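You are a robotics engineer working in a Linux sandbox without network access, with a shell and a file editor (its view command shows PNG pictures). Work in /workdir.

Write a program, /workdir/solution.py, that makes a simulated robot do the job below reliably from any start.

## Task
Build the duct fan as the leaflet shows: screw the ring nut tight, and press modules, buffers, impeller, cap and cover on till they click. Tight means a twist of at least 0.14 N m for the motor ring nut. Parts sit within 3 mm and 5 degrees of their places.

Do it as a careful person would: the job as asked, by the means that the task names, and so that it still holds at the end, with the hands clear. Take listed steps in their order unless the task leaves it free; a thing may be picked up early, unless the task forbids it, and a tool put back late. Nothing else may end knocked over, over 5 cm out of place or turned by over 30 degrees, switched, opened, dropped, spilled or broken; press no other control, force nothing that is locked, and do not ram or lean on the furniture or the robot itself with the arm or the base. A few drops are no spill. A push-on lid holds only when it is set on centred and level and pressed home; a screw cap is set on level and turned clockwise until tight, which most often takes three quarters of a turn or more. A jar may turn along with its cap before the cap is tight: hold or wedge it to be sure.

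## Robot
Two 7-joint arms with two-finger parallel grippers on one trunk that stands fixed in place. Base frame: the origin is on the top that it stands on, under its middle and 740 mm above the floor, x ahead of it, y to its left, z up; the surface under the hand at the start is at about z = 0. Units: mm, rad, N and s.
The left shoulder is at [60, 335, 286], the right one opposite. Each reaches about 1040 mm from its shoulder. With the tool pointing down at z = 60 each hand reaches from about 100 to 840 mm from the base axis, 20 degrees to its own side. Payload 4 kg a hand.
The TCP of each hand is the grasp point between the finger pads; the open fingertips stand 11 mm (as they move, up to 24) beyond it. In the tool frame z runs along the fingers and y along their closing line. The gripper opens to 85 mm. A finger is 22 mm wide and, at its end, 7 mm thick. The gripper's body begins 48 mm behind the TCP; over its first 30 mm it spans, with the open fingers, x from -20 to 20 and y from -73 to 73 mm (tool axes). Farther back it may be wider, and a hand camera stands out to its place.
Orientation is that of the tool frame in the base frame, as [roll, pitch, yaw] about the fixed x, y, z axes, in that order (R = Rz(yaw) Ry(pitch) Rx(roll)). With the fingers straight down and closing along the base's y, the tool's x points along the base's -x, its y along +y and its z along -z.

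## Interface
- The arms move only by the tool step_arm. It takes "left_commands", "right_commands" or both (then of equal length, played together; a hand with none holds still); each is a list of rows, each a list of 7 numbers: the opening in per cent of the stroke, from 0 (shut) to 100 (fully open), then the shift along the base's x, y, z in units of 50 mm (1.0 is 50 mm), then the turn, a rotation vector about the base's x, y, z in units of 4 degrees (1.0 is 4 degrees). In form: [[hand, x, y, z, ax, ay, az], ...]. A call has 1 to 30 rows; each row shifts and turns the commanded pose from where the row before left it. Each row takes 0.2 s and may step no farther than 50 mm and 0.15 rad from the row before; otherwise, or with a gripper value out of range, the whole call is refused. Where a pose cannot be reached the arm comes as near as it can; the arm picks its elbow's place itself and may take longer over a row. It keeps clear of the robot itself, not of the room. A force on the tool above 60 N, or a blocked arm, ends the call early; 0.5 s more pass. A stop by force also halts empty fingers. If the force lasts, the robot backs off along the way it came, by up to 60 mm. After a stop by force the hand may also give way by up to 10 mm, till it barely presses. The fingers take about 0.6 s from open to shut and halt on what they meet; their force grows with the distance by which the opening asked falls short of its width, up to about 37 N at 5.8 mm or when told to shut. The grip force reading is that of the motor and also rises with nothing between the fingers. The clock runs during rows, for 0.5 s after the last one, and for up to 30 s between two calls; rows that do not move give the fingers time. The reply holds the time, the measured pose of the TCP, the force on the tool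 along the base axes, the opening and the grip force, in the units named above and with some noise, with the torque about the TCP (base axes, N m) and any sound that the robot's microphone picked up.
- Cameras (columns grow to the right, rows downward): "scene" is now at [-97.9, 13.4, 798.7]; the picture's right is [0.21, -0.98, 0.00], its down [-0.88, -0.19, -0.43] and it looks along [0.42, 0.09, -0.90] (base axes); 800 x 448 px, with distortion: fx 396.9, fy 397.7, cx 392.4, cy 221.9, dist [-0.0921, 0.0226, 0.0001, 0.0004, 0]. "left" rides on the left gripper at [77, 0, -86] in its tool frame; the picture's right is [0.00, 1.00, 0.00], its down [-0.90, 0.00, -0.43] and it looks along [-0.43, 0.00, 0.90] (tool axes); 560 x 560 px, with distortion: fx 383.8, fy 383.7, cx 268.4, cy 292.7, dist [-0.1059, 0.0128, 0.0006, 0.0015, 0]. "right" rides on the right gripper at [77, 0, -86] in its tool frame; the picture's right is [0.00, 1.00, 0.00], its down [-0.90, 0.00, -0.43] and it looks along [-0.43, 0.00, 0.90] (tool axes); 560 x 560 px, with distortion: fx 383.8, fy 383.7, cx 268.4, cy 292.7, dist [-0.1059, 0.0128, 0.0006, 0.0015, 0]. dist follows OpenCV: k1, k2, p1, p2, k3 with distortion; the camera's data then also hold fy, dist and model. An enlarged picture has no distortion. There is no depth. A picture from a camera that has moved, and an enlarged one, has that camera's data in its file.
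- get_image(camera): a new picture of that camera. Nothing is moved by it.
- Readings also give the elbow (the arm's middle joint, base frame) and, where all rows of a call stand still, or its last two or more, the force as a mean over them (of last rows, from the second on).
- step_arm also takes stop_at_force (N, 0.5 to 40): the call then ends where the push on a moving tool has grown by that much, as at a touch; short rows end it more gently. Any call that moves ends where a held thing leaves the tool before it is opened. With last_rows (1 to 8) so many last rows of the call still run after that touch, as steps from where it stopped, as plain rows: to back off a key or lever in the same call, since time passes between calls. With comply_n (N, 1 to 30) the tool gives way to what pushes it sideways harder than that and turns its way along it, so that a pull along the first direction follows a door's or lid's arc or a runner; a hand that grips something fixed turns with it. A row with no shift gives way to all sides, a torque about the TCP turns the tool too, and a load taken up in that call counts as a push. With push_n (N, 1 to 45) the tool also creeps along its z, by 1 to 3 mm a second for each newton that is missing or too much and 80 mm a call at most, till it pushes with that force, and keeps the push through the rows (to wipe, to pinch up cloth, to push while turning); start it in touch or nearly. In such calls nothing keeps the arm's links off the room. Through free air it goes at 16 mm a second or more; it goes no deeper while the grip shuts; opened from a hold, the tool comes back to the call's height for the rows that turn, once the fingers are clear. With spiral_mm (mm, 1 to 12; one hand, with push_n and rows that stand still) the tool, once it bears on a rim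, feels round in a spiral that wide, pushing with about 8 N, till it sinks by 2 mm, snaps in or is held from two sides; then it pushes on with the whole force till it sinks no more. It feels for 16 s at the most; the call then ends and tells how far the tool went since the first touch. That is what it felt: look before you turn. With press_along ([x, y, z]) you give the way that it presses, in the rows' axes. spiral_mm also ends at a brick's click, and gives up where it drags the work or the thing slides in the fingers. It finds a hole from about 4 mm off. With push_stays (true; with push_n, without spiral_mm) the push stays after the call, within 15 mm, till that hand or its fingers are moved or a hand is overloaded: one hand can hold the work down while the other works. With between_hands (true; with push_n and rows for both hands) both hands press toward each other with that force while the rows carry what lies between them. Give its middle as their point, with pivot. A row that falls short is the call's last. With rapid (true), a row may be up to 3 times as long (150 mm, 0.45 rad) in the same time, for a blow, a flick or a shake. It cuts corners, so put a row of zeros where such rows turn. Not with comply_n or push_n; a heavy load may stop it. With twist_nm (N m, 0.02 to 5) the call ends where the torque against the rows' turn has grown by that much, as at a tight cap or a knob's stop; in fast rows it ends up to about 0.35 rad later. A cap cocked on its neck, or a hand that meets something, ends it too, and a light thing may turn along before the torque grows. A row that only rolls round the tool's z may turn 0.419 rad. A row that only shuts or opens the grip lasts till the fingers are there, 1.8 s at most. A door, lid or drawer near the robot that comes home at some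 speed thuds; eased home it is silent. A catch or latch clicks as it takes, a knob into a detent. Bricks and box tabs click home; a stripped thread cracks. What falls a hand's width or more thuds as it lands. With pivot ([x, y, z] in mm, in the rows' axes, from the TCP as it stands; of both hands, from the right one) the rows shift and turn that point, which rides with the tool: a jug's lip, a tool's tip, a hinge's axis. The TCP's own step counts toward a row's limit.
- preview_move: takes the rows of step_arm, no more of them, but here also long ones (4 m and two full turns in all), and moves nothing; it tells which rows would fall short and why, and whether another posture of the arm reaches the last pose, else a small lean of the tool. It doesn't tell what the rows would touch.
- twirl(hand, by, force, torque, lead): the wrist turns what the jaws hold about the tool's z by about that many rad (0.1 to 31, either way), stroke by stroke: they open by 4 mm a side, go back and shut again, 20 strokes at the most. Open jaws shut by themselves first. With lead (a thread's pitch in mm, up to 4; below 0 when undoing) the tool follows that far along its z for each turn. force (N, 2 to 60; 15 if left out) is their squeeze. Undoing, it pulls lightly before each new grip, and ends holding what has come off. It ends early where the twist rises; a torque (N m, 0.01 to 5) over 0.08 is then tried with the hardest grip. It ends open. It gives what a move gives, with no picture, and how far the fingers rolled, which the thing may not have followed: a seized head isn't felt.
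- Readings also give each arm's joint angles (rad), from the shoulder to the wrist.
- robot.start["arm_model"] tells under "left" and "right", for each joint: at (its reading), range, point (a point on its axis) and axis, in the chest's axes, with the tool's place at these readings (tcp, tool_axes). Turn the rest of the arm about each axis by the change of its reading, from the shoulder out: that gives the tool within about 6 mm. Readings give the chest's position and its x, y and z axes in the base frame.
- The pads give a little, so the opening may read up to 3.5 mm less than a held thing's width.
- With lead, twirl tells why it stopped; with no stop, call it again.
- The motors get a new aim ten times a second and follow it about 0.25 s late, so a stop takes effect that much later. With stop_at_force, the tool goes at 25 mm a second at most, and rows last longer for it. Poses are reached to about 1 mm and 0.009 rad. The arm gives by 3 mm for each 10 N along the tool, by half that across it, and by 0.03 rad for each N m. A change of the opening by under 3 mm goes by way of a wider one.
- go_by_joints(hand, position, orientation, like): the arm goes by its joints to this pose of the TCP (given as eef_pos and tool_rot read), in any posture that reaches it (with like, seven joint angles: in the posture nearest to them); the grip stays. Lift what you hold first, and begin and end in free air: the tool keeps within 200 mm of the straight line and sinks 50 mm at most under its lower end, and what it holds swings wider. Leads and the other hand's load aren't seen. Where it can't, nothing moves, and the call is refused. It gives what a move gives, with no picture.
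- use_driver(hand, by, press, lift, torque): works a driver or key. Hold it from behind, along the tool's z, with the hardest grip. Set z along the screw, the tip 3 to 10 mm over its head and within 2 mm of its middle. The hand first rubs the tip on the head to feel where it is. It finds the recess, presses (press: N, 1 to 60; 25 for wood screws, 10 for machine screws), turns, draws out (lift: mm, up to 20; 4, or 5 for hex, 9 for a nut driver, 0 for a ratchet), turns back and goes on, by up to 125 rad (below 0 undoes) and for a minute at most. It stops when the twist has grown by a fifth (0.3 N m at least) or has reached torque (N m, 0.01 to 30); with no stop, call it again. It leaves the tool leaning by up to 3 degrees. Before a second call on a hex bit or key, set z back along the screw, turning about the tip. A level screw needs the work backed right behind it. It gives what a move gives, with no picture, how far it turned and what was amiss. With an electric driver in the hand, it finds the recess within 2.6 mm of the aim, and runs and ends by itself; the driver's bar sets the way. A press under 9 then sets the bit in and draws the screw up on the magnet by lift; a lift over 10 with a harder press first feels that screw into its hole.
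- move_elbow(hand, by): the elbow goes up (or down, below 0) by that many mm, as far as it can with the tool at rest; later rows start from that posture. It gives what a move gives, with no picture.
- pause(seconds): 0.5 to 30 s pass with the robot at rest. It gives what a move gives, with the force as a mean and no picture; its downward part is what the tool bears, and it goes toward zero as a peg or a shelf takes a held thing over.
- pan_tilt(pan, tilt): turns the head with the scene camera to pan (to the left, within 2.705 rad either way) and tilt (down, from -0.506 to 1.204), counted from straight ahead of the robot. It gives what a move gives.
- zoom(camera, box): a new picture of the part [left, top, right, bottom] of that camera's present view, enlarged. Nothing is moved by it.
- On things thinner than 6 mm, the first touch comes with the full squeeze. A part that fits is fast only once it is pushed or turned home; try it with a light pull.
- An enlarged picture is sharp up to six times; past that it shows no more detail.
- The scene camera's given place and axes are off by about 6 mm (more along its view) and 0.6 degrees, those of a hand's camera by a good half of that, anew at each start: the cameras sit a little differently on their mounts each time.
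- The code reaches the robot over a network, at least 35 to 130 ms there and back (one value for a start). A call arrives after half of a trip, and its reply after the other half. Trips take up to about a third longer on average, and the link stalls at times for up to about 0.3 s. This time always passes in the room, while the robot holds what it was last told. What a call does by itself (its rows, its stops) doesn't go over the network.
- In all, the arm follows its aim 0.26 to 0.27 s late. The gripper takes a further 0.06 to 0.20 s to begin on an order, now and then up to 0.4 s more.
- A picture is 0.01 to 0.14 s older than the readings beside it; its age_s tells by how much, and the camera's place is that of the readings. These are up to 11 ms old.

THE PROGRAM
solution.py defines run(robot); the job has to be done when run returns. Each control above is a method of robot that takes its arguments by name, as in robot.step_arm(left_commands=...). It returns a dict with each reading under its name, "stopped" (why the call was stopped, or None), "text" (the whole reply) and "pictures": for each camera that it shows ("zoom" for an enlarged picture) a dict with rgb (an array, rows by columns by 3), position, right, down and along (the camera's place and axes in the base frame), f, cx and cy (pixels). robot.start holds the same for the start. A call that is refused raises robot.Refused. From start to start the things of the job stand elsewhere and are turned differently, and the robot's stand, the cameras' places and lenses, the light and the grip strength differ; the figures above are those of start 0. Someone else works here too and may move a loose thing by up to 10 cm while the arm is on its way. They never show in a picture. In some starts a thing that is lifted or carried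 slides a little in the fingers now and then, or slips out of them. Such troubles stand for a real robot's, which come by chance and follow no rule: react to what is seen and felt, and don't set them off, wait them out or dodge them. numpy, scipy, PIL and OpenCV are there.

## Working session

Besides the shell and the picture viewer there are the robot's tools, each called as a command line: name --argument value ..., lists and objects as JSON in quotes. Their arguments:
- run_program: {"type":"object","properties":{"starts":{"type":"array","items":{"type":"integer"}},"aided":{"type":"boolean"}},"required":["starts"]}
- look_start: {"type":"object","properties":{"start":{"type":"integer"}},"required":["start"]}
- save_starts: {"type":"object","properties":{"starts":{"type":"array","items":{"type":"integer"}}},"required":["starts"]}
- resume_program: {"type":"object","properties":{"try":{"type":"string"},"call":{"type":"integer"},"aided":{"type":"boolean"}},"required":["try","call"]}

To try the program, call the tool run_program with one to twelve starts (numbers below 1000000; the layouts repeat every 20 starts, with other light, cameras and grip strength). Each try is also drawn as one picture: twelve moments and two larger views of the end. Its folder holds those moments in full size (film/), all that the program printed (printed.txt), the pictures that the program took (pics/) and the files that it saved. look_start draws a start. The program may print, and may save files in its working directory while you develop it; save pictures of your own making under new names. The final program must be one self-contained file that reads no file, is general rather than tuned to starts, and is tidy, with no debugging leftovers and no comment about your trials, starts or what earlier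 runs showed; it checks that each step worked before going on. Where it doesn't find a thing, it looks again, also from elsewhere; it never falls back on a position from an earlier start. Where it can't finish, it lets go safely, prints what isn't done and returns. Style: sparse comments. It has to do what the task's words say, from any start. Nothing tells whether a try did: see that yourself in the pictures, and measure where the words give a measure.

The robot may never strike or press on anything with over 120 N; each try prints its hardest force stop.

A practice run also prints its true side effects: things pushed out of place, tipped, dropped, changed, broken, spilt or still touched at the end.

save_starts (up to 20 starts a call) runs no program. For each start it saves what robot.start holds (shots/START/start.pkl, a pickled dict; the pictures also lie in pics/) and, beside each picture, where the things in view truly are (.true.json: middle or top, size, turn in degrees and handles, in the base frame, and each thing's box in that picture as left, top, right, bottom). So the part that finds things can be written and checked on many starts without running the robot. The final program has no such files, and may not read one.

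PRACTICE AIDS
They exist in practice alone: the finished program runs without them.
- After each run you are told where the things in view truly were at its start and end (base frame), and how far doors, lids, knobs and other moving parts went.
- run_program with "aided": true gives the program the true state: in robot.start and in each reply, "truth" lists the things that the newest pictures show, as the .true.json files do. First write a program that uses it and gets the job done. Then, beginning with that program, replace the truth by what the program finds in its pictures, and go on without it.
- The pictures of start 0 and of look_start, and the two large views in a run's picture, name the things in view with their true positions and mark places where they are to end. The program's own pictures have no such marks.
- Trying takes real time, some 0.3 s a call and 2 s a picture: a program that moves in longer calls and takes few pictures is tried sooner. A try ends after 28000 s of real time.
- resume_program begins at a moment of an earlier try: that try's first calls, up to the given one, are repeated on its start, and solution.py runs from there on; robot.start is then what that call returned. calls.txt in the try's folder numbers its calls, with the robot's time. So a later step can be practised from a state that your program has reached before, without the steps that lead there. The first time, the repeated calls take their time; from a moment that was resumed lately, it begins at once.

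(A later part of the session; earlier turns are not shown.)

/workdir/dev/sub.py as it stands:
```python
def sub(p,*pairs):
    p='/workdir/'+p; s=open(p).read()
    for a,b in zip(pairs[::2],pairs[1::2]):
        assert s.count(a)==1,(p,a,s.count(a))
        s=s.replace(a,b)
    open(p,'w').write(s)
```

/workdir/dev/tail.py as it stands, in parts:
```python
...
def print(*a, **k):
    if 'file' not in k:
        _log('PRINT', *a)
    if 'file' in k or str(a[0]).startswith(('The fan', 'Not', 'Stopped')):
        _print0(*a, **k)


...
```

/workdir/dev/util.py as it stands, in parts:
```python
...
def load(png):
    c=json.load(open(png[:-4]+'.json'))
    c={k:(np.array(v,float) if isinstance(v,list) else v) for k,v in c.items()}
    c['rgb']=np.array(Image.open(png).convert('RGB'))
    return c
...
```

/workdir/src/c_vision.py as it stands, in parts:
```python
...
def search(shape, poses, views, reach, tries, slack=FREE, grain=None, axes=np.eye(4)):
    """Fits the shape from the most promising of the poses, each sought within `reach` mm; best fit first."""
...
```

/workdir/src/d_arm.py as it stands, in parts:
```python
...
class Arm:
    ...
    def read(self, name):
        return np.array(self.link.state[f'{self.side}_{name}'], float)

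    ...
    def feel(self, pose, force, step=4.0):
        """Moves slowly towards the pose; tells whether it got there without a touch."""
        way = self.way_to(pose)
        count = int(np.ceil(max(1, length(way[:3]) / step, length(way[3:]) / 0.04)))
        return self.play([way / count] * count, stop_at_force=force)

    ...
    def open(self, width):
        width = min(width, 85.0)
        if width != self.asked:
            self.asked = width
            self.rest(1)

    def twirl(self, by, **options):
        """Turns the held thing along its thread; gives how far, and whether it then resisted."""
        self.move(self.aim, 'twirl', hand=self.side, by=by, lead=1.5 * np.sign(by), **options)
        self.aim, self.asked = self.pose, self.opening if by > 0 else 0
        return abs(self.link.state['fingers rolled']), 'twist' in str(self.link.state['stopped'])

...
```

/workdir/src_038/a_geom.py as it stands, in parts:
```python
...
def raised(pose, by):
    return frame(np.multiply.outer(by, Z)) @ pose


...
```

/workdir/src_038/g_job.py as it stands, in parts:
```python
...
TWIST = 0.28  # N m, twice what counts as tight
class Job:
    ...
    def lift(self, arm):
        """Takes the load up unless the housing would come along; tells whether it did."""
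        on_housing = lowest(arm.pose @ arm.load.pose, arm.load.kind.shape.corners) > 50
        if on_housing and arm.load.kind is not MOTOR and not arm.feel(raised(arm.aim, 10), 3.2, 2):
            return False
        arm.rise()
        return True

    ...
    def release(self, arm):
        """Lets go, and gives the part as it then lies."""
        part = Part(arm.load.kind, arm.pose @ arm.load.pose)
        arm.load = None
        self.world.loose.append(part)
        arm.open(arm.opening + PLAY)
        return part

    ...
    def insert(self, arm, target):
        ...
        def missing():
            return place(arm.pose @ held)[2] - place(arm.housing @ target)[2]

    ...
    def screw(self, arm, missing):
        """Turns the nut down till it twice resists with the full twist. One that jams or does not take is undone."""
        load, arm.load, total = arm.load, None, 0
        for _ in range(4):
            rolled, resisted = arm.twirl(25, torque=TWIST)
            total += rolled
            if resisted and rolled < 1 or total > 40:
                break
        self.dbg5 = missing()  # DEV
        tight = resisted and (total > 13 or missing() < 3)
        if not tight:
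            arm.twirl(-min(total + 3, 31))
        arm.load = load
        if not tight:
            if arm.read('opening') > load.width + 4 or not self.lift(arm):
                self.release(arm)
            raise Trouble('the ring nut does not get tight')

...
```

```bash
cd /workdir; for f in runs/0{35,36,38,40}*/log.txt; do python3 - "$f" <<'E'
import sys,re
L=open(sys.argv[1]).read().splitlines()
out=[]
def z(l): return re.search(r'pos \[(.*?)\]',l).group(1).split()[-1]
for i,l in enumerate(L):
    if '] SCREW' in l: out.append('| '+z([x for x in L[:i] if 'pos [' in x][-1]))
    if ' twirl ' in l:
        m=re.search(r'rolled: (\S+) \| strokes: (\d+)',l); s=re.search(r'STOP (.*?) fingers',l)
        out.append(f"{l.split('twirl ')[1][0]} {z(l)} r{float(m.group(1)):.1f}/{m.group(2)} q3={re.search(r'q3/7 (\S+)',l).group(1)} {'T' if s and 'torque asked' in s.group(1) else s.group(1)[:20] if s else '-'};")
    if '= screwed' in l: out.append('m=%.1f'%float(l.split()[-1]))
print(sys.argv[1][5:-8], *out)
E
done 2>&1 | head -60
```

```text
035_start103 | 94.3 r 91.3 r15.4/6 q3=0.555 -; r 91.1 r4.7/4 q3=0.026 T; r 91.2 r0.0/2 q3=0.042 T; m=2.0
035_start105 | 93.2 l 90.2 r16.2/6 q3=-1.121 -; l 90. r4.0/4 q3=-0.377 T; l 90.4 r0.0/2 q3=-0.4 T; m=2.1
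035_start106 | 94.9 l 92.4 r14.7/6 q3=-1.152 -; l 91.5 r5.6/4 q3=-0.84 T; l 91.7 r0.0/2 q3=-0.855 T; m=1.9
035_start107 | 91.2 r 87.9 r14.7/6 q3=0.623 -; r 86.1 r5.6/4 q3=0.276 T; r 86.1 r0.0/2 q3=0.293 T; m=-0.6
035_start113
035_start41 | 94.6 l 92.1 r15.9/6 q3=-1.133 -; l 91.8 r4.3/4 q3=-0.487 T; l 91.9 r0.0/2 q3=-0.508 T; m=2.0
035_start60 | 93.3 l 89.8 r14.3/6 q3=-1.215 -; l 88.8 r5.6/4 q3=-0.981 T; l 88.9 r0.0/2 q3=-0.997 T; m=0.9
035_start71 | 95.4 r 91.8 r17.1/6 q3=0.84 -; r 92. r3.4/4 q3=0.035 T; r 92.2 r0.0/2 q3=0.049 T; m=1.9
036_start101 | 93.8 l 91.3 r15.9/6 q3=-1.131 -; l 91.1 r4.3/4 q3=-0.476 T; l 91.3 r0.0/2 q3=-0.492 T; m=2.3
036_start108 | 97. r 93.5 r16.2/6 q3=0.682 -; r 92. r7.9/5 q3=0.009 T; r 92. r0.0/2 q3=0.037 T; m=3.2
036_start113 | 95. l 94.1 r16.9/6 q3=-1.173 -; l 92.1 r7.9/5 q3=-0.56 T; l 92.4 r0.0/2 q3=-0.581 T; m=5.3
036_start114 | 93.7 r 90.7 r16.8/6 q3=0.888 -; r 90.6 r3.4/4 q3=0.171 T; r 90.7 r0.0/2 q3=0.187 T; m=1.9
036_start115 | 93.7 l 90.2 r16.2/6 q3=-1.03 -; l 90.2 r4.3/4 q3=-0.311 T; l 90.5 r0.0/2 q3=-0.328 T; m=1.7
036_start118 | 93.3 r 89.3 r16.8/6 q3=0.99 -; r 88.6 r3.8/4 q3=-0.03 T; r 88.6 r0.0/2 q3=-0.014 T; m=0.3
036_start119 | 93.9 l 90.5 r16.8/6 q3=-1.169 -; l 90.2 r3.4/4 q3=-0.565 T; l 90.2 r0.0/2 q3=-0.588 T; m=1.5
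036_start41 | 94. l 90.8 r16.8/6 q3=-1.169 -; l 90.2 r3.4/4 q3=-0.552 T; l 90.3 r0.0/2 q3=-0.567 T; m=0.9
038_start102 | 93.7 l 89.8 r14.8/6 q3=-1.112 -; l 88.8 r5.6/4 q3=-0.749 T; l 88.9 r0.0/2 q3=-0.761 T; m=0.5
038_start104 | 93.4 r 90.9 r13.8/5 q3=0.66 -; r 90.1 r6.5/5 q3=0.01 T; r 90.1 r0.0/2 q3=0.023 T; m=1.8
038_start109 | 94. r 91.4 r15.0/6 q3=0.759 -; r 90.4 r5.2/4 q3=0.278 T; r 90.5 r0.0/2 q3=0.291 T; m=1.6
038_start110 | 95.1 r 92.5 r16.1/6 q3=0.82 -; r 92.9 r4.3/4 q3=0.033 T; r 93.4 r0.0/2 q3=0.051 T; m=3.2
038_start112 | 93. r 89.3 r17.5/6 q3=0.887 -; r 88.3 r2.5/3 q3=0.572 T; r 88.4 r0.0/2 q3=0.588 T; m=0.0
038_start114 | 93.7 r 89.1 r17.1/6 q3=0.984 -; r 88.6 r3.4/4 q3=0.159 T; r 88.7 r0.0/2 q3=0.175 T; m=-0.0
038_start116 | 93.9 r 91.5 r14.8/6 q3=0.897 -; r 90.6 r5.6/4 q3=0.457 T; r 90.8 r0.0/2 q3=0.476 T; m=2.1
038_start117 | 93.9 l 91.2 r14.8/6 q3=-1.126 -; l 89.7 r5.6/4 q3=-0.757 T; l 89.9 r0.0/2 q3=-0.775 T; m=0.9
040_start120 | 94. r 90. r17.6/6 q3=0.74 -; r 90. r2.5/3 q3=0.414 T; r 90.2 r0.0/2 q3=0.426 T; m=1.6
040_start121 | 93. l 89.3 r15.4/6 q3=-1.121 -; l 88.3 r5.1/4 q3=-0.625 T; l 88.4 r0.0/2 q3=-0.641 T; m=0.4
040_start123 | 96.6 r 94.1 r14.8/6 q3=0.504 -; r 95.7 r7.8/5 q3=-0.07 T; r 95.8 r0.0/2 q3=-0.054 T; m=7.3
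040_start125 | 95.5 l 92.3 r16.2/6 q3=-1.129 -; l 92.5 r4.2/4 q3=-0.391 T; l 92.7 r0.0/2 q3=-0.396 T; m=2.4
040_start126 | 96.7 l 94.8 r14.7/6 q3=-1.152 -; l 96.1 r7.9/5 q3=-0.606 T; l 104.1 r0.0/1 q3=-0.623 the grip shut on not; l 104.9 r12.7/7 q3=-0.665 -; l 106.1 r-7.1/7 q3=0.717 it turns too hard, o; | 90.5 l 90.9 r0.0/2 q3=0.01 T; m=1.2
040_start127 | 91.3 r 88.8 r14.7/6 q3=0.62 -; r 88.8 r5.6/4 q3=0.344 T; r 88.9 r0.0/2 q3=0.358 T; m=2.5
040_start131 | 95.3 r 92.4 r17.5/6 q3=0.908 -; r 91.4 r2.5/3 q3=0.581 T; r 91.6 r0.0/2 q3=0.597 T; m=1.4
040_start133 | 91.2 l 88.9 r14.7/6 q3=-1.14 -; l 88.8 r5.6/4 q3=-0.82 T; l 89. r0.0/2 q3=-0.834 T; m=3.0
```

```bash
cd /workdir; python3 - <<'E'
import sys; sys.path.insert(0,'dev')
from sub import sub
sub('src/g_job.py',
"""        load, arm.load, total = arm.load, None, 0
        for _ in range(4):
            rolled, resisted = arm.twirl(25, torque=TWIST)
            total += rolled
            if resisted and rolled < 1 or total > 40:
                break
        self.dbg5 = missing()  # DEV
        tight = resisted and (total > 13 or missing() < 3)
        if not tight:
            arm.twirl(-min(total + 3, 31))
        arm.load = load
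        if not tight:
            if arm.read('opening') > load.width + 4 or not self.lift(arm):
                self.release(arm)
""",
"""        total, height = 0, missing()
        for _ in range(4):
            rolled, resisted = arm.twirl(25, torque=TWIST)
            total += rolled
            if resisted and rolled < 1 or total > 40:
                break
            arm.feel(raised(arm.aim, -missing()), 3, 1.5)
        self.dbg5 = missing(), height, total  # DEV
        if not (resisted and (total > 13 or height - total / 4 < 3)):
            arm.twirl(-min(total + 3, 31))
            if arm.read('opening') > arm.load.width + 4 or not self.lift(arm):
                self.release(arm)
""")
E
dev/build.sh
cat > dev/an_twirl.py <<'E'
import sys,re
for f in sys.argv[1:]:
    L=open(f+'/log.txt').read().splitlines()
    out=[]
    def z(l): return re.search(r'pos \[(.*?)\]',l).group(1).split()[-1]
    inside=False
    for i,l in enumerate(L):
        if '] SCREW' in l: out.append('| '+z([x for x in L[:i] if 'pos [' in x][-1])); inside=True
        if ' twirl ' in l:
            m=re.search(r'rolled: (\S+) \| strokes: (\d+)',l); s=re.search(r'STOP (.*?) fingers',l)
            out.append(f"{l.split('twirl ')[1][0]} {z(l)} r{float(m.group(1)):.1f}/{m.group(2)} {'T' if s and 'torque asked' in s.group(1) else s.group(1)[:20] if s else '-'};")
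        elif inside and 'step_arm' in l: out.append('>'+z(l)+('!' if 'STOP' in l else ''))
        if '= screwed' in l: inside=False; out.append(str([round(float(x),1) for x in re.findall(r'-?\d+\.\d+',l.split('missing')[1])]))
    print(f[5:], *out)
E
```

```text
(no output)
```

run_program --starts '[146,143,128,129,130,132,134,135]' --aided true

```text
start 146: the program ran to its end; ended at 1191 s after 613 calls; force stops 0; side effects: none; picture: runs/041_start146/film.png
truly, at the start (base frame, mm): fan motor middle [363.0, -413.0, 49.0], turned -29.0 degrees; air guide ring middle [475.0, 195.0, 28.0], turned -90.0 degrees; motor ring nut middle [167.0, -111.0, 7.0], turned 2.0 degrees; timer module middle [451.0, -421.0, 21.0], turned 69.0 degrees; humidity module middle [325.0, -183.0, 21.0], turned 83.0 degrees; terminal block middle [490.0, -7.0, 21.0], turned 0.0 degrees; rubber buffer middle [237.0, -437.0, 8.0], turned 180.0 degrees; rubber buffer middle [181.0, -321.0, 8.0], turned 157.0 degrees; rubber buffer middle [300.0, -254.0, 17.0], turned 63.0 degrees; rubber buffer middle [445.0, -233.0, 17.0], turned 156.0 degrees; fan impeller middle [514.0, -319.0, 21.0], turned 117.0 degrees; shaft cap middle [503.0, 281.0, 17.0], turned 48.0 degrees; fan grille cover middle [248.0, 355.0, 45.0], turned -168.0 degrees; fan housing middle [325.0, 25.0, 44.0], turned -90.0 degrees; duct fan leaflet middle [682.0, 42.0, 133.0], turned -90.0 degrees; duct fan work board middle [375.0, 25.0, 34.0], turned -90.0 degrees
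truly, at the end (base frame, mm): fan motor middle [326.0, 25.0, 72.0], turned -15.0 degrees; air guide ring middle [325.0, 26.0, 87.0], turned -133.0 degrees; motor ring nut middle [326.0, 25.0, 72.0], turned -66.0 degrees; timer module middle [326.0, 92.0, 80.0], turned 90.0 degrees; humidity module middle [326.0, -42.0, 80.0], turned 90.0 degrees; terminal block middle [393.0, 25.0, 80.0], turned 90.0 degrees; rubber buffer middle [392.0, 91.0, 76.0], turned 31.0 degrees; rubber buffer middle [392.0, -41.0, 76.0], turned -39.0 degrees; fan impeller middle [326.0, 25.0, 92.0], turned 126.0 degrees; shaft cap middle [326.0, 25.0, 112.0], turned 48.0 degrees; fan grille cover middle [326.0, 25.0, 104.0], turned 90.0 degrees
The fan is built.
calls 613 pics 115 cpu 331 MB 395

start 143: the program ran to its end; ended at 920 s after 480 calls; force stops 0; side effects: none; picture: runs/041_start143/film.png
truly, at the start (base frame, mm): fan motor middle [518.0, -161.0, 49.0], turned -93.0 degrees; air guide ring middle [428.0, 383.0, 28.0], turned 88.0 degrees; motor ring nut middle [98.0, 205.0, 7.0], turned 59.0 degrees; timer module middle [117.0, -4.0, 12.0], turned -29.0 degrees; humidity module middle [180.0, 233.0, 16.0], turned -92.0 degrees; terminal block middle [348.0, -236.0, 17.0], turned -141.0 degrees; rubber buffer middle [91.0, -62.0, 8.0], turned -156.0 degrees; rubber buffer middle [362.0, -161.0, 17.0], turned 78.0 degrees; rubber buffer middle [255.0, -173.0, 17.0], turned 152.0 degrees; rubber buffer middle [292.0, -2.0, 17.0], turned 170.0 degrees; fan impeller middle [445.0, 65.0, 21.0], turned -4.0 degrees; shaft cap middle [500.0, 223.0, 17.0], turned -149.0 degrees; fan grille cover middle [219.0, 502.0, 45.0], turned -121.0 degrees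; fan housing middle [325.0, 225.0, 44.0], turned -90.0 degrees; duct fan work board middle [375.0, 225.0, 34.0], turned -90.0 degrees; duct fan leaflet middle [678.0, 239.0, 133.0], turned -91.0 degrees
truly, at the end (base frame, mm): fan motor middle [325.0, 224.0, 72.0], turned -17.0 degrees; air guide ring middle [326.0, 224.0, 87.0], turned 120.0 degrees; motor ring nut middle [325.0, 224.0, 72.0], turned -86.0 degrees; timer module middle [325.0, 291.0, 80.0], turned 90.0 degrees; humidity module middle [325.0, 157.0, 80.0], turned -90.0 degrees; terminal block middle [392.0, 224.0, 80.0], turned 90.0 degrees; rubber buffer middle [259.0, 158.0, 76.0], turned -127.0 degrees; rubber buffer middle [259.0, 290.0, 76.0], turned 141.0 degrees; fan impeller middle [325.0, 224.0, 92.0], turned 24.0 degrees; shaft cap middle [325.0, 224.0, 112.0], turned -133.0 degrees; fan grille cover middle [325.0, 224.0, 104.0], turned -180.0 degrees
The fan is built.
calls 480 pics 98 cpu 82 MB 338

start 128: the program ran to its end; ended at 745 s after 352 calls; force stops 0; side effects: vent front is still touched; picture: runs/041_start128/film.png
truly, at the start (base frame, mm): fan motor middle [473.0, 219.0, 49.0], turned -64.0 degrees; air guide ring middle [490.0, 315.0, 28.0], turned -179.0 degrees; motor ring nut middle [284.0, 261.0, 16.0], turned 107.0 degrees; timer module middle [173.0, 157.0, 16.0], turned 99.0 degrees; humidity module middle [276.0, -255.0, 21.0], turned -52.0 degrees; terminal block middle [226.0, -285.0, 21.0], turned -112.0 degrees; rubber buffer middle [208.0, -139.0, 17.0], turned -88.0 degrees; rubber buffer middle [80.0, -97.0, 8.0], turned -179.0 degrees; rubber buffer middle [184.0, -158.0, 8.0], turned -90.0 degrees; rubber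 buffer middle [494.0, -296.0, 17.0], turned -105.0 degrees; fan impeller middle [489.0, -183.0, 21.0], turned -92.0 degrees; shaft cap middle [141.0, 86.0, 8.0], turned 41.0 degrees; fan grille cover middle [236.0, 443.0, 45.0], turned 30.0 degrees; fan housing middle [325.0, 125.0, 44.0], turned -90.0 degrees; duct fan work board middle [375.0, 125.0, 34.0], turned -90.0 degrees; duct fan leaflet middle [676.0, 123.0, 133.0], turned -91.0 degrees
truly, at the end (base frame, mm): fan motor middle [325.0, 126.0, 72.0], turned -95.0 degrees; air guide ring middle [490.0, 315.0, 28.0], turned -179.0 degrees; motor ring nut middle [325.0, 126.0, 72.0], turned -26.0 degrees; humidity module middle [325.0, 59.0, 80.0], turned -90.0 degrees; rubber buffer middle [208.0, -139.0, 17.0], turned -88.0 degrees; rubber buffer middle [111.0, -16.0, 8.0], turned 155.0 degrees; rubber buffer middle [184.0, -158.0, 8.0], turned -90.0 degrees; rubber buffer middle [494.0, -296.0, 17.0], turned -105.0 degrees; fan impeller middle [489.0, -183.0, 21.0], turned -92.0 degrees; shaft cap middle [141.0, 86.0, 8.0], turned 41.0 degrees; fan grille cover middle [235.0, 442.0, 151.0], turned 30.0 degrees; fan housing middle [325.0, 126.0, 44.0], turned -90.0 degrees; duct fan work board middle [375.0, 125.0, 34.0], turned -90.0 degrees
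Stopped: the rubber buffer could not be fitted.
Not fitted: rubber buffer, impeller, shaft cap, air guide ring, cover
calls 352 pics 52 cpu 119 MB 374

start 129: the program ran to its end; ended at 876 s after 451 calls; force stops 0; side effects: none; picture: runs/041_start129/film.png
truly, at the start (base frame, mm): fan motor middle [277.0, -421.0, 49.0], turned -71.0 degrees; air guide ring middle [490.0, 268.0, 28.0], turned 127.0 degrees; motor ring nut middle [460.0, -421.0, 16.0], turned -169.0 degrees; timer module middle [388.0, -98.0, 21.0], turned 54.0 degrees; humidity module middle [450.0, -275.0, 21.0], turned -143.0 degrees; terminal block middle [205.0, -173.0, 21.0], turned -9.0 degrees; rubber buffer middle [325.0, -233.0, 17.0], turned -44.0 degrees; rubber buffer middle [570.0, -271.0, 8.0], turned 134.0 degrees; rubber buffer middle [450.0, -35.0, 17.0], turned 165.0 degrees; rubber buffer middle [454.0, -77.0, 17.0], turned -74.0 degrees; fan impeller middle [251.0, -301.0, 21.0], turned 179.0 degrees; shaft cap middle [517.0, -28.0, 17.0], turned -109.0 degrees; fan grille cover middle [278.0, 316.0, 45.0], turned 76.0 degrees; duct fan leaflet middle [679.0, 23.0, 133.0], turned -90.0 degrees; fan housing middle [325.0, 25.0, 44.0], turned -90.0 degrees; duct fan work board middle [375.0, 25.0, 34.0], turned -90.0 degrees
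truly, at the end (base frame, mm): air guide ring middle [326.0, 24.0, 87.0], turned 53.0 degrees; motor ring nut middle [326.0, 25.0, 72.0], turned 103.0 degrees; timer module middle [326.0, 92.0, 80.0], turned 90.0 degrees; humidity module middle [326.0, -42.0, 80.0], turned -90.0 degrees; terminal block middle [393.0, 25.0, 80.0], turned 90.0 degrees; rubber buffer middle [392.0, -41.0, 76.0], turned -106.0 degrees; rubber buffer middle [260.0, -41.0, 76.0], turned -155.0 degrees; rubber buffer middle [260.0, 91.0, 76.0], turned -92.0 degrees; fan impeller middle [326.0, 25.0, 92.0], turned -107.0 degrees; shaft cap middle [326.0, 25.0, 112.0], turned -95.0 degrees; fan grille cover middle [326.0, 25.0, 104.0], turned 0.0 degrees
The fan is built.
calls 451 pics 93 cpu 80 MB 390

start 130: the program ran to its end; ended at 885 s after 467 calls; force stops 0; side effects: none; picture: runs/041_start130/film.png
truly, at the start (base frame, mm): fan motor middle [173.0, -126.0, 44.0], turned -165.0 degrees; air guide ring middle [427.0, 198.0, 28.0], turned 98.0 degrees; motor ring nut middle [208.0, -411.0, 15.0], turned 1.0 degrees; timer module middle [312.0, -273.0, 21.0], turned 17.0 degrees; humidity module middle [467.0, 11.0, 21.0], turned 12.0 degrees; terminal block middle [509.0, -372.0, 21.0], turned 107.0 degrees; rubber buffer middle [323.0, -203.0, 17.0], turned 105.0 degrees; rubber buffer middle [291.0, -350.0, 17.0], turned 165.0 degrees; rubber buffer middle [405.0, -402.0, 17.0], turned -70.0 degrees; rubber buffer middle [202.0, -357.0, 17.0], turned 179.0 degrees; fan impeller middle [569.0, -271.0, 19.0], turned -142.0 degrees; shaft cap middle [523.0, 64.0, 17.0], turned 156.0 degrees; fan grille cover middle [285.0, 412.0, 45.0], turned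 145.0 degrees; duct fan leaflet middle [681.0, 53.0, 133.0], turned -90.0 degrees; fan housing middle [325.0, 25.0, 44.0], turned -90.0 degrees; duct fan work board middle [375.0, 25.0, 34.0], turned -90.0 degrees
truly, at the end (base frame, mm): air guide ring middle [324.0, 25.0, 87.0], turned 54.0 degrees; motor ring nut middle [324.0, 25.0, 72.0], turned 33.0 degrees; timer module middle [324.0, 92.0, 80.0], turned 90.0 degrees; humidity module middle [324.0, -42.0, 80.0], turned -90.0 degrees; terminal block middle [391.0, 25.0, 80.0], turned 90.0 degrees; rubber buffer middle [258.0, 91.0, 76.0], turned -99.0 degrees; fan impeller middle [324.0, 26.0, 92.0], turned -55.0 degrees; shaft cap middle [324.0, 26.0, 112.0], turned 141.0 degrees; fan grille cover middle [324.0, 25.0, 104.0], turned 90.0 degrees
The fan is built.
calls 467 pics 96 cpu 80 MB 393

start 132: the program ran to its end; ended at 925 s after 481 calls; force stops 0; side effects: none; picture: runs/041_start132/film.png
truly, at the start (base frame, mm): fan motor middle [429.0, -393.0, 49.0], turned -148.0 degrees; air guide ring middle [485.0, 88.0, 28.0], turned 11.0 degrees; motor ring nut middle [350.0, -358.0, 16.0], turned 84.0 degrees; timer module middle [365.0, -275.0, 21.0], turned -116.0 degrees; humidity module middle [239.0, -411.0, 21.0], turned 120.0 degrees; terminal block middle [442.0, -329.0, 21.0], turned 78.0 degrees; rubber buffer middle [374.0, -92.0, 17.0], turned -109.0 degrees; rubber buffer middle [252.0, -342.0, 17.0], turned 96.0 degrees; rubber buffer middle [452.0, -47.0, 17.0], turned -93.0 degrees; rubber buffer middle [296.0, -258.0, 17.0], turned -115.0 degrees; fan impeller middle [204.0, -184.0, 21.0], turned 162.0 degrees; shaft cap middle [493.0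, 214.0, 17.0], turned -5.0 degrees; fan grille cover middle [315.0, 442.0, 45.0], turned -123.0 degrees; duct fan leaflet middle [671.0, 37.0, 133.0], turned -91.0 degrees; fan housing middle [325.0, 25.0, 44.0], turned -90.0 degrees; duct fan work board middle [375.0, 25.0, 34.0], turned -90.0 degrees
truly, at the end (base frame, mm): air guide ring middle [324.0, 24.0, 87.0], turned 9.0 degrees; motor ring nut middle [325.0, 24.0, 72.0], turned 88.0 degrees; timer module middle [325.0, 91.0, 80.0], turned -90.0 degrees; humidity module middle [325.0, -43.0, 80.0], turned 90.0 degrees; terminal block middle [392.0, 24.0, 80.0], turned 90.0 degrees; rubber buffer middle [259.0, 90.0, 76.0], turned -66.0 degrees; rubber buffer middle [259.0, -42.0, 76.0], turned -48.0 degrees; fan impeller middle [325.0, 24.0, 92.0], turned -151.0 degrees; shaft cap middle [325.0, 24.0, 112.0], turned -65.0 degrees; fan grille cover middle [325.0, 24.0, 104.0], turned -180.0 degrees
The fan is built.
calls 481 pics 98 cpu 75 MB 339

start 134: the program ran to its end; ended at 852 s after 456 calls; force stops 0; side effects: none; picture: runs/041_start134/film.png
truly, at the start (base frame, mm): fan motor middle [416.0, -433.0, 49.0], turned 168.0 degrees; air guide ring middle [454.0, 147.0, 28.0], turned -72.0 degrees; motor ring nut middle [335.0, 111.0, 16.0], turned -94.0 degrees; timer module middle [500.0, -103.0, 21.0], turned 80.0 degrees; humidity module middle [399.0, -245.0, 21.0], turned 10.0 degrees; terminal block middle [329.0, -272.0, 21.0], turned 37.0 degrees; rubber buffer middle [73.0, -238.0, 8.0], turned -160.0 degrees; rubber buffer middle [205.0, -258.0, 17.0], turned 143.0 degrees; rubber buffer middle [407.0, -185.0, 17.0], turned -14.0 degrees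; rubber buffer middle [261.0, -325.0, 17.0], turned -9.0 degrees; fan impeller middle [475.0, -205.0, 21.0], turned -90.0 degrees; shaft cap middle [234.0, 204.0, 17.0], turned 12.0 degrees; fan grille cover middle [337.0, 325.0, 45.0], turned 89.0 degrees; duct fan leaflet middle [675.0, -34.0, 133.0], turned -88.0 degrees; fan housing middle [325.0, -25.0, 44.0], turned -90.0 degrees; duct fan work board middle [375.0, -25.0, 34.0], turned -90.0 degrees
truly, at the end (base frame, mm): air guide ring middle [325.0, -24.0, 87.0], turned -117.0 degrees; motor ring nut middle [326.0, -24.0, 72.0], turned 143.0 degrees; timer module middle [326.0, 43.0, 80.0], turned 90.0 degrees; humidity module middle [326.0, -91.0, 80.0], turned 90.0 degrees; terminal block middle [393.0, -24.0, 80.0], turned 90.0 degrees; rubber buffer middle [392.0, 42.0, 76.0], turned 173.0 degrees; rubber buffer middle [260.0, 42.0, 76.0], turned -158.0 degrees; rubber buffer middle [392.0, -90.0, 76.0], turned 100.0 degrees; fan impeller middle [325.0, -24.0, 92.0], turned -37.0 degrees; shaft cap middle [325.0, -24.0, 112.0], turned 13.0 degrees; fan grille cover middle [326.0, -24.0, 104.0], turned 0.0 degrees
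The fan is built.
calls 456 pics 95 cpu 70 MB 393

start 135: the program ran to its end; ended at 620 s after 274 calls; force stops 0; side effects: vent front is still touched; picture: runs/041_start135/film.png
truly, at the start (base frame, mm): fan motor middle [68.0, -79.0, 40.0], turned 172.0 degrees; air guide ring middle [440.0, 145.0, 28.0], turned -174.0 degrees; motor ring nut middle [249.0, -255.0, 16.0], turned 10.0 degrees; timer module middle [266.0, -378.0, 21.0], turned 167.0 degrees; humidity module middle [322.0, -512.0, 21.0], turned -21.0 degrees; terminal block middle [539.0, -493.0, 12.0], turned -24.0 degrees; rubber buffer middle [404.0, -532.0, 17.0], turned 36.0 degrees; rubber buffer middle [212.0, -361.0, 17.0], turned -21.0 degrees; rubber buffer middle [312.0, -350.0, 17.0], turned 129.0 degrees; fan impeller middle [424.0, -340.0, 21.0], turned -131.0 degrees; shaft cap middle [488.0, -121.0, 17.0], turned 124.0 degrees; fan grille cover middle [157.0, 154.0, 45.0], turned 67.0 degrees; duct fan leaflet middle [627.0, -161.0, 133.0], turned -91.0 degrees; fan housing middle [275.0, -125.0, 44.0], turned -90.0 degrees; duct fan work board middle [325.0, -125.0, 34.0], turned -90.0 degrees
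truly, at the end (base frame, mm): fan motor middle [275.0, -125.0, 72.0], turned 140.0 degrees; air guide ring middle [440.0, 145.0, 28.0], turned -174.0 degrees; motor ring nut middle [275.0, -125.0, 72.0], turned 84.0 degrees; timer module middle [275.0, -58.0, 80.0], turned -90.0 degrees; humidity module middle [275.0, -192.0, 80.0], turned 90.0 degrees; terminal block middle [342.0, -125.0, 80.0], turned 90.0 degrees; rubber buffer middle [212.0, -361.0, 17.0], turned -21.0 degrees; rubber buffer middle [312.0, -350.0, 17.0], turned 129.0 degrees; fan impeller middle [424.0, -340.0, 21.0], turned -131.0 degrees; shaft cap middle [488.0, -121.0, 17.0], turned 124.0 degrees; fan grille cover middle [157.0, 154.0, 151.0], turned 67.0 degrees; fan housing middle [275.0, -125.0, 44.0], turned -90.0 degrees; duct fan work board middle [325.0, -125.0, 34.0], turned -90.0 degrees
Stopped: the rubber buffer could not be fitted.
Not fitted: rubber buffer, impeller, shaft cap, air guide ring, cover
calls 274 pics 46 cpu 114 MB 386
```

```bash
cd /workdir; python3 dev/an_twirl.py runs/041_*; for d in runs/041_*; do echo == $d; grep -E 'PRINT|leant|REFUSED|OVERVIEW|fall short|inspected False|seen False' $d/log.txt | cut -c1-200; done
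```

```text
041_start128 | 93.8 r 91.6 r15.7/6 -; >88.1 r 88.3 r4.7/4 T; >88.3 r 88.4 r0.0/2 T; [-0.0, 5.4, 20.5]
041_start129 | 88. r 89.3 r16.4/6 -; >82.9 r 82.4 r3.8/4 T; >82.4 r 81.8 r0.0/2 T; [-0.9, 5.3, 20.2]
041_start130 | 94.5 r 91.2 r17.6/6 -; >88.9 r 89. r2.6/3 T; >90.1 r 90. r0.0/2 T; [0.4, 4.9, 20.2]
041_start132 | 94.4 r 91.1 r18.0/6 -; >89. r 88.3 r2.5/3 T; >89.7 r 89.7 r0.0/2 T; [0.3, 5.0, 20.5]
041_start134 | 92.7 l 89.6 r15.4/6 -; >88.3 l 87.9 r4.7/4 T; >87.9 l 87.3 r0.0/2 T; [-0.1, 5.2, 20.1]
041_start135 | 97.6 l 94.7 r15.7/6 -; >88.5 l 88.9 r7.9/5 T; >88.8 l 89. r0.0/2 T; [-0.1, 8.5, 23.6]
041_start143 | 94.9 r 92. r16.8/6 -; >89.9 r 89.9 r3.4/4 T; >89.8 r 90.1 r0.0/2 T; [0.1, 4.9, 20.2]
041_start146 | 95.1 l 92. r14.8/6 -; >89.8 l 88.4 r5.6/4 T; >90. l 90.4 r0.0/2 T; [0.3, 5.0, 20.5]
== runs/041_start128
[  45 t=  92.3 cpu=   18] OVERVIEW 
[ 271 t= 593.2 cpu=   52] PRINT Trying again: the rubber buffer is no longer where it was.
[ 278 t= 601.2 cpu=   54] = inspected False left rubber buffer sup 0.07 ev -52 d044_inspect_rubber_buffer mid [ 79.44 -96.62   7.9 ] lean 0.0 err [-31.56 -80.62  -0.1 ] true tilt 0
[ 278 t= 601.2 cpu=   54] OVERVIEW 
[ 294 t= 624.9 cpu=   57]    REFUSED go_by_joints {'hand': 'left', 'position': '[ 135. -206.  148.]'} go_by_joints was refused: it found no way there; nothing moved
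[ 300 t= 648.1 cpu=   58] = inspected False left rubber buffer sup 0.20 ev -24 d045_inspect_rubber_buffer mid [ -34.56 -351.26   10.9 ] lean 107.8 err [-218.56 -193.26    2.9 ] true tilt 90
[ 315 t= 672.1 cpu=   62] = inspected False left rubber buffer sup 0.22 ev -40 d046_inspect_rubber_buffer mid [278.4  586.73  10.55] lean 103.9 err [167.4  602.73   2.55] true tilt 0
[ 327 t= 696.9 cpu=   66] = inspected False left rubber buffer sup 0.00 ev -1 d047_inspect_rubber_buffer mid [270.64 361.26  19.3 ] lean 101.3 err [159.64 377.26  11.3 ] true tilt 0
[ 352 t= 744.7 cpu=   86] PRINT Trying again: the left arm cannot get there.
[ 352 t= 744.7 cpu=   88] PRINT Trying again: the left arm cannot get there.
[ 352 t= 744.7 cpu=   91] PRINT Trying again: the left arm cannot get there.
[ 352 t= 744.7 cpu=   94] PRINT Trying again: the left arm cannot get there.
[ 352 t= 744.7 cpu=   96] PRINT Trying again: the left arm cannot get there.
[ 352 t= 744.7 cpu=   99] PRINT Trying again: the left arm cannot get there.
[ 352 t= 744.7 cpu=  101] PRINT Trying again: the left arm cannot get there.
[ 352 t= 744.7 cpu=  104] PRINT Trying again: the left arm cannot get there.
[ 352 t= 744.7 cpu=  106] PRINT Trying again: the left arm cannot get there.
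[ 352 t= 744.7 cpu=  109] PRINT Trying again: the left arm cannot get there.
[ 352 t= 744.7 cpu=  111] PRINT Trying again: the left arm cannot get there.
[ 352 t= 744.7 cpu=  113] PRINT Trying again: the left arm cannot get there.
[ 352 t= 744.7 cpu=  113] PRINT Stopped: the rubber buffer could not be fitted.
[ 352 t= 744.7 cpu=  115] PRINT While withdrawing: the left arm cannot get there.
[ 352 t= 744.7 cpu=  117] PRINT While withdrawing: the left arm cannot get there.
[ 352 t= 744.7 cpu=  119] PRINT While withdrawing: the left arm cannot get there.
[ 352 t= 744.7 cpu=  119] PRINT Not fitted: rubber buffer, impeller, shaft cap, air guide ring, cover
== runs/041_start129
[  42 t=  96.2 cpu=   16] OVERVIEW 
[ 451 t= 876.1 cpu=   80] PRINT The fan is built.
== runs/041_start130
[  42 t=  89.3 cpu=   16] OVERVIEW 
[ 467 t= 885.1 cpu=   79] PRINT The fan is built.
== runs/041_start132
[  42 t= 104.4 cpu=   16] OVERVIEW 
[ 481 t= 924.9 cpu=   75] PRINT The fan is built.
== runs/041_start134
[  42 t=  90.2 cpu=   16] OVERVIEW 
[ 456 t= 851.9 cpu=   70] PRINT The fan is built.
== runs/041_start135
[  42 t=  96.7 cpu=   16] OVERVIEW 
[ 274 t= 620.1 cpu=   65] PRINT Trying again: the right arm cannot get there.
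[ 274 t= 620.1 cpu=   69] PRINT Trying again: the right arm cannot get there.
[ 274 t= 620.1 cpu=   72] PRINT Trying again: the right arm cannot get there.
[ 274 t= 620.1 cpu=   75] PRINT Trying again: the right arm cannot get there.
[ 274 t= 620.1 cpu=   79] PRINT Trying again: the right arm cannot get there.
[ 274 t= 620.1 cpu=   82] PRINT Trying again: the right arm cannot get there.
[ 274 t= 620.1 cpu=   85] PRINT Trying again: the right arm cannot get there.
[ 274 t= 620.1 cpu=   88] PRINT Trying again: the right arm cannot get there.
[ 274 t= 620.1 cpu=   91] PRINT Trying again: the right arm cannot get there.
[ 274 t= 620.1 cpu=   94] PRINT Trying again: the right arm cannot get there.
[ 274 t= 620.1 cpu=   97] PRINT Trying again: the right arm cannot get there.
[ 274 t= 620.1 cpu=  101] PRINT Trying again: the right arm cannot get there.
[ 274 t= 620.1 cpu=  104] PRINT Trying again: the right arm cannot get there.
[ 274 t= 620.1 cpu=  104] PRINT Stopped: the rubber buffer could not be fitted.
[ 274 t= 620.1 cpu=  108] PRINT While withdrawing: the right arm cannot get there.
[ 274 t= 620.1 cpu=  111] PRINT While withdrawing: the right arm cannot get there.
[ 274 t= 620.1 cpu=  114] PRINT While withdrawing: the right arm cannot get there.
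[ 274 t= 620.1 cpu=  114] PRINT Not fitted: rubber buffer, impeller, shaft cap, air guide ring, cover
== runs/041_start143
[  42 t=  89.4 cpu=   15] OVERVIEW 
[ 168 t= 403.8 cpu=   46]    REFUSED go_by_joints {'hand': 'right', 'position': '[177. 233. 139.]'} go_by_joints was refused: it found no way there; nothing moved
[ 480 t= 920.4 cpu=   82] PRINT The fan is built.
== runs/041_start146
[  42 t=  83.4 cpu=   16] OVERVIEW 
[ 299 t= 617.0 cpu=   51]    REFUSED go_by_joints {'hand': 'right', 'position': '[ 580. -496.  139.]'} go_by_joints was refused: it found no way there; nothing moved
[ 300 t= 617.0 cpu=   51]    REFUSED go_by_joints {'hand': 'right', 'position': '[ 469. -499.  139.]'} go_by_joints was refused: it found no way there; nothing moved
[ 301 t= 617.0 cpu=   51]    REFUSED go_by_joints {'hand': 'right', 'position': '[ 550. -496.  139.]'} go_by_joints was refused: it found no way there; nothing moved
[ 324 t= 671.7 cpu=   53] PRINT Trying again: the part is not between the fingers.
[ 337 t= 687.2 cpu=  142] PRINT Trying again: there is no way to take hold of the rubber buffer.
[ 344 t= 728.7 cpu=  225] PRINT Trying again: there is no way to take hold of the rubber buffer.
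[ 359 t= 807.7 cpu=  296] PRINT Trying again: the fingers did not close on the rubber buffer.
[ 372 t= 823.1 cpu=  299] = inspected False left rubber buffer sup 0.33 ev 3 d065_inspect_rubber_buffer mid [391.93  12.33  81.1 ] lean 87.3 err [ -0.07 -79.67   5.1 ] true tilt 0
[ 372 t= 823.1 cpu=  299] OVERVIEW 
[ 567 t=1123.1 cpu=  324] PRINT Trying again: the part is not between the fingers.
[ 574 t=1133.8 cpu=  325] = inspected False left cover sup 0.05 ev -28 d109_inspect_cover mid [352.5   72.92 109.05] lean 0.4 err [ -34.5  -165.08   64.05] true tilt 0
[ 574 t=1133.8 cpu=  325] OVERVIEW 
[ 613 t=1190.5 cpu=  331] PRINT The fan is built.
```

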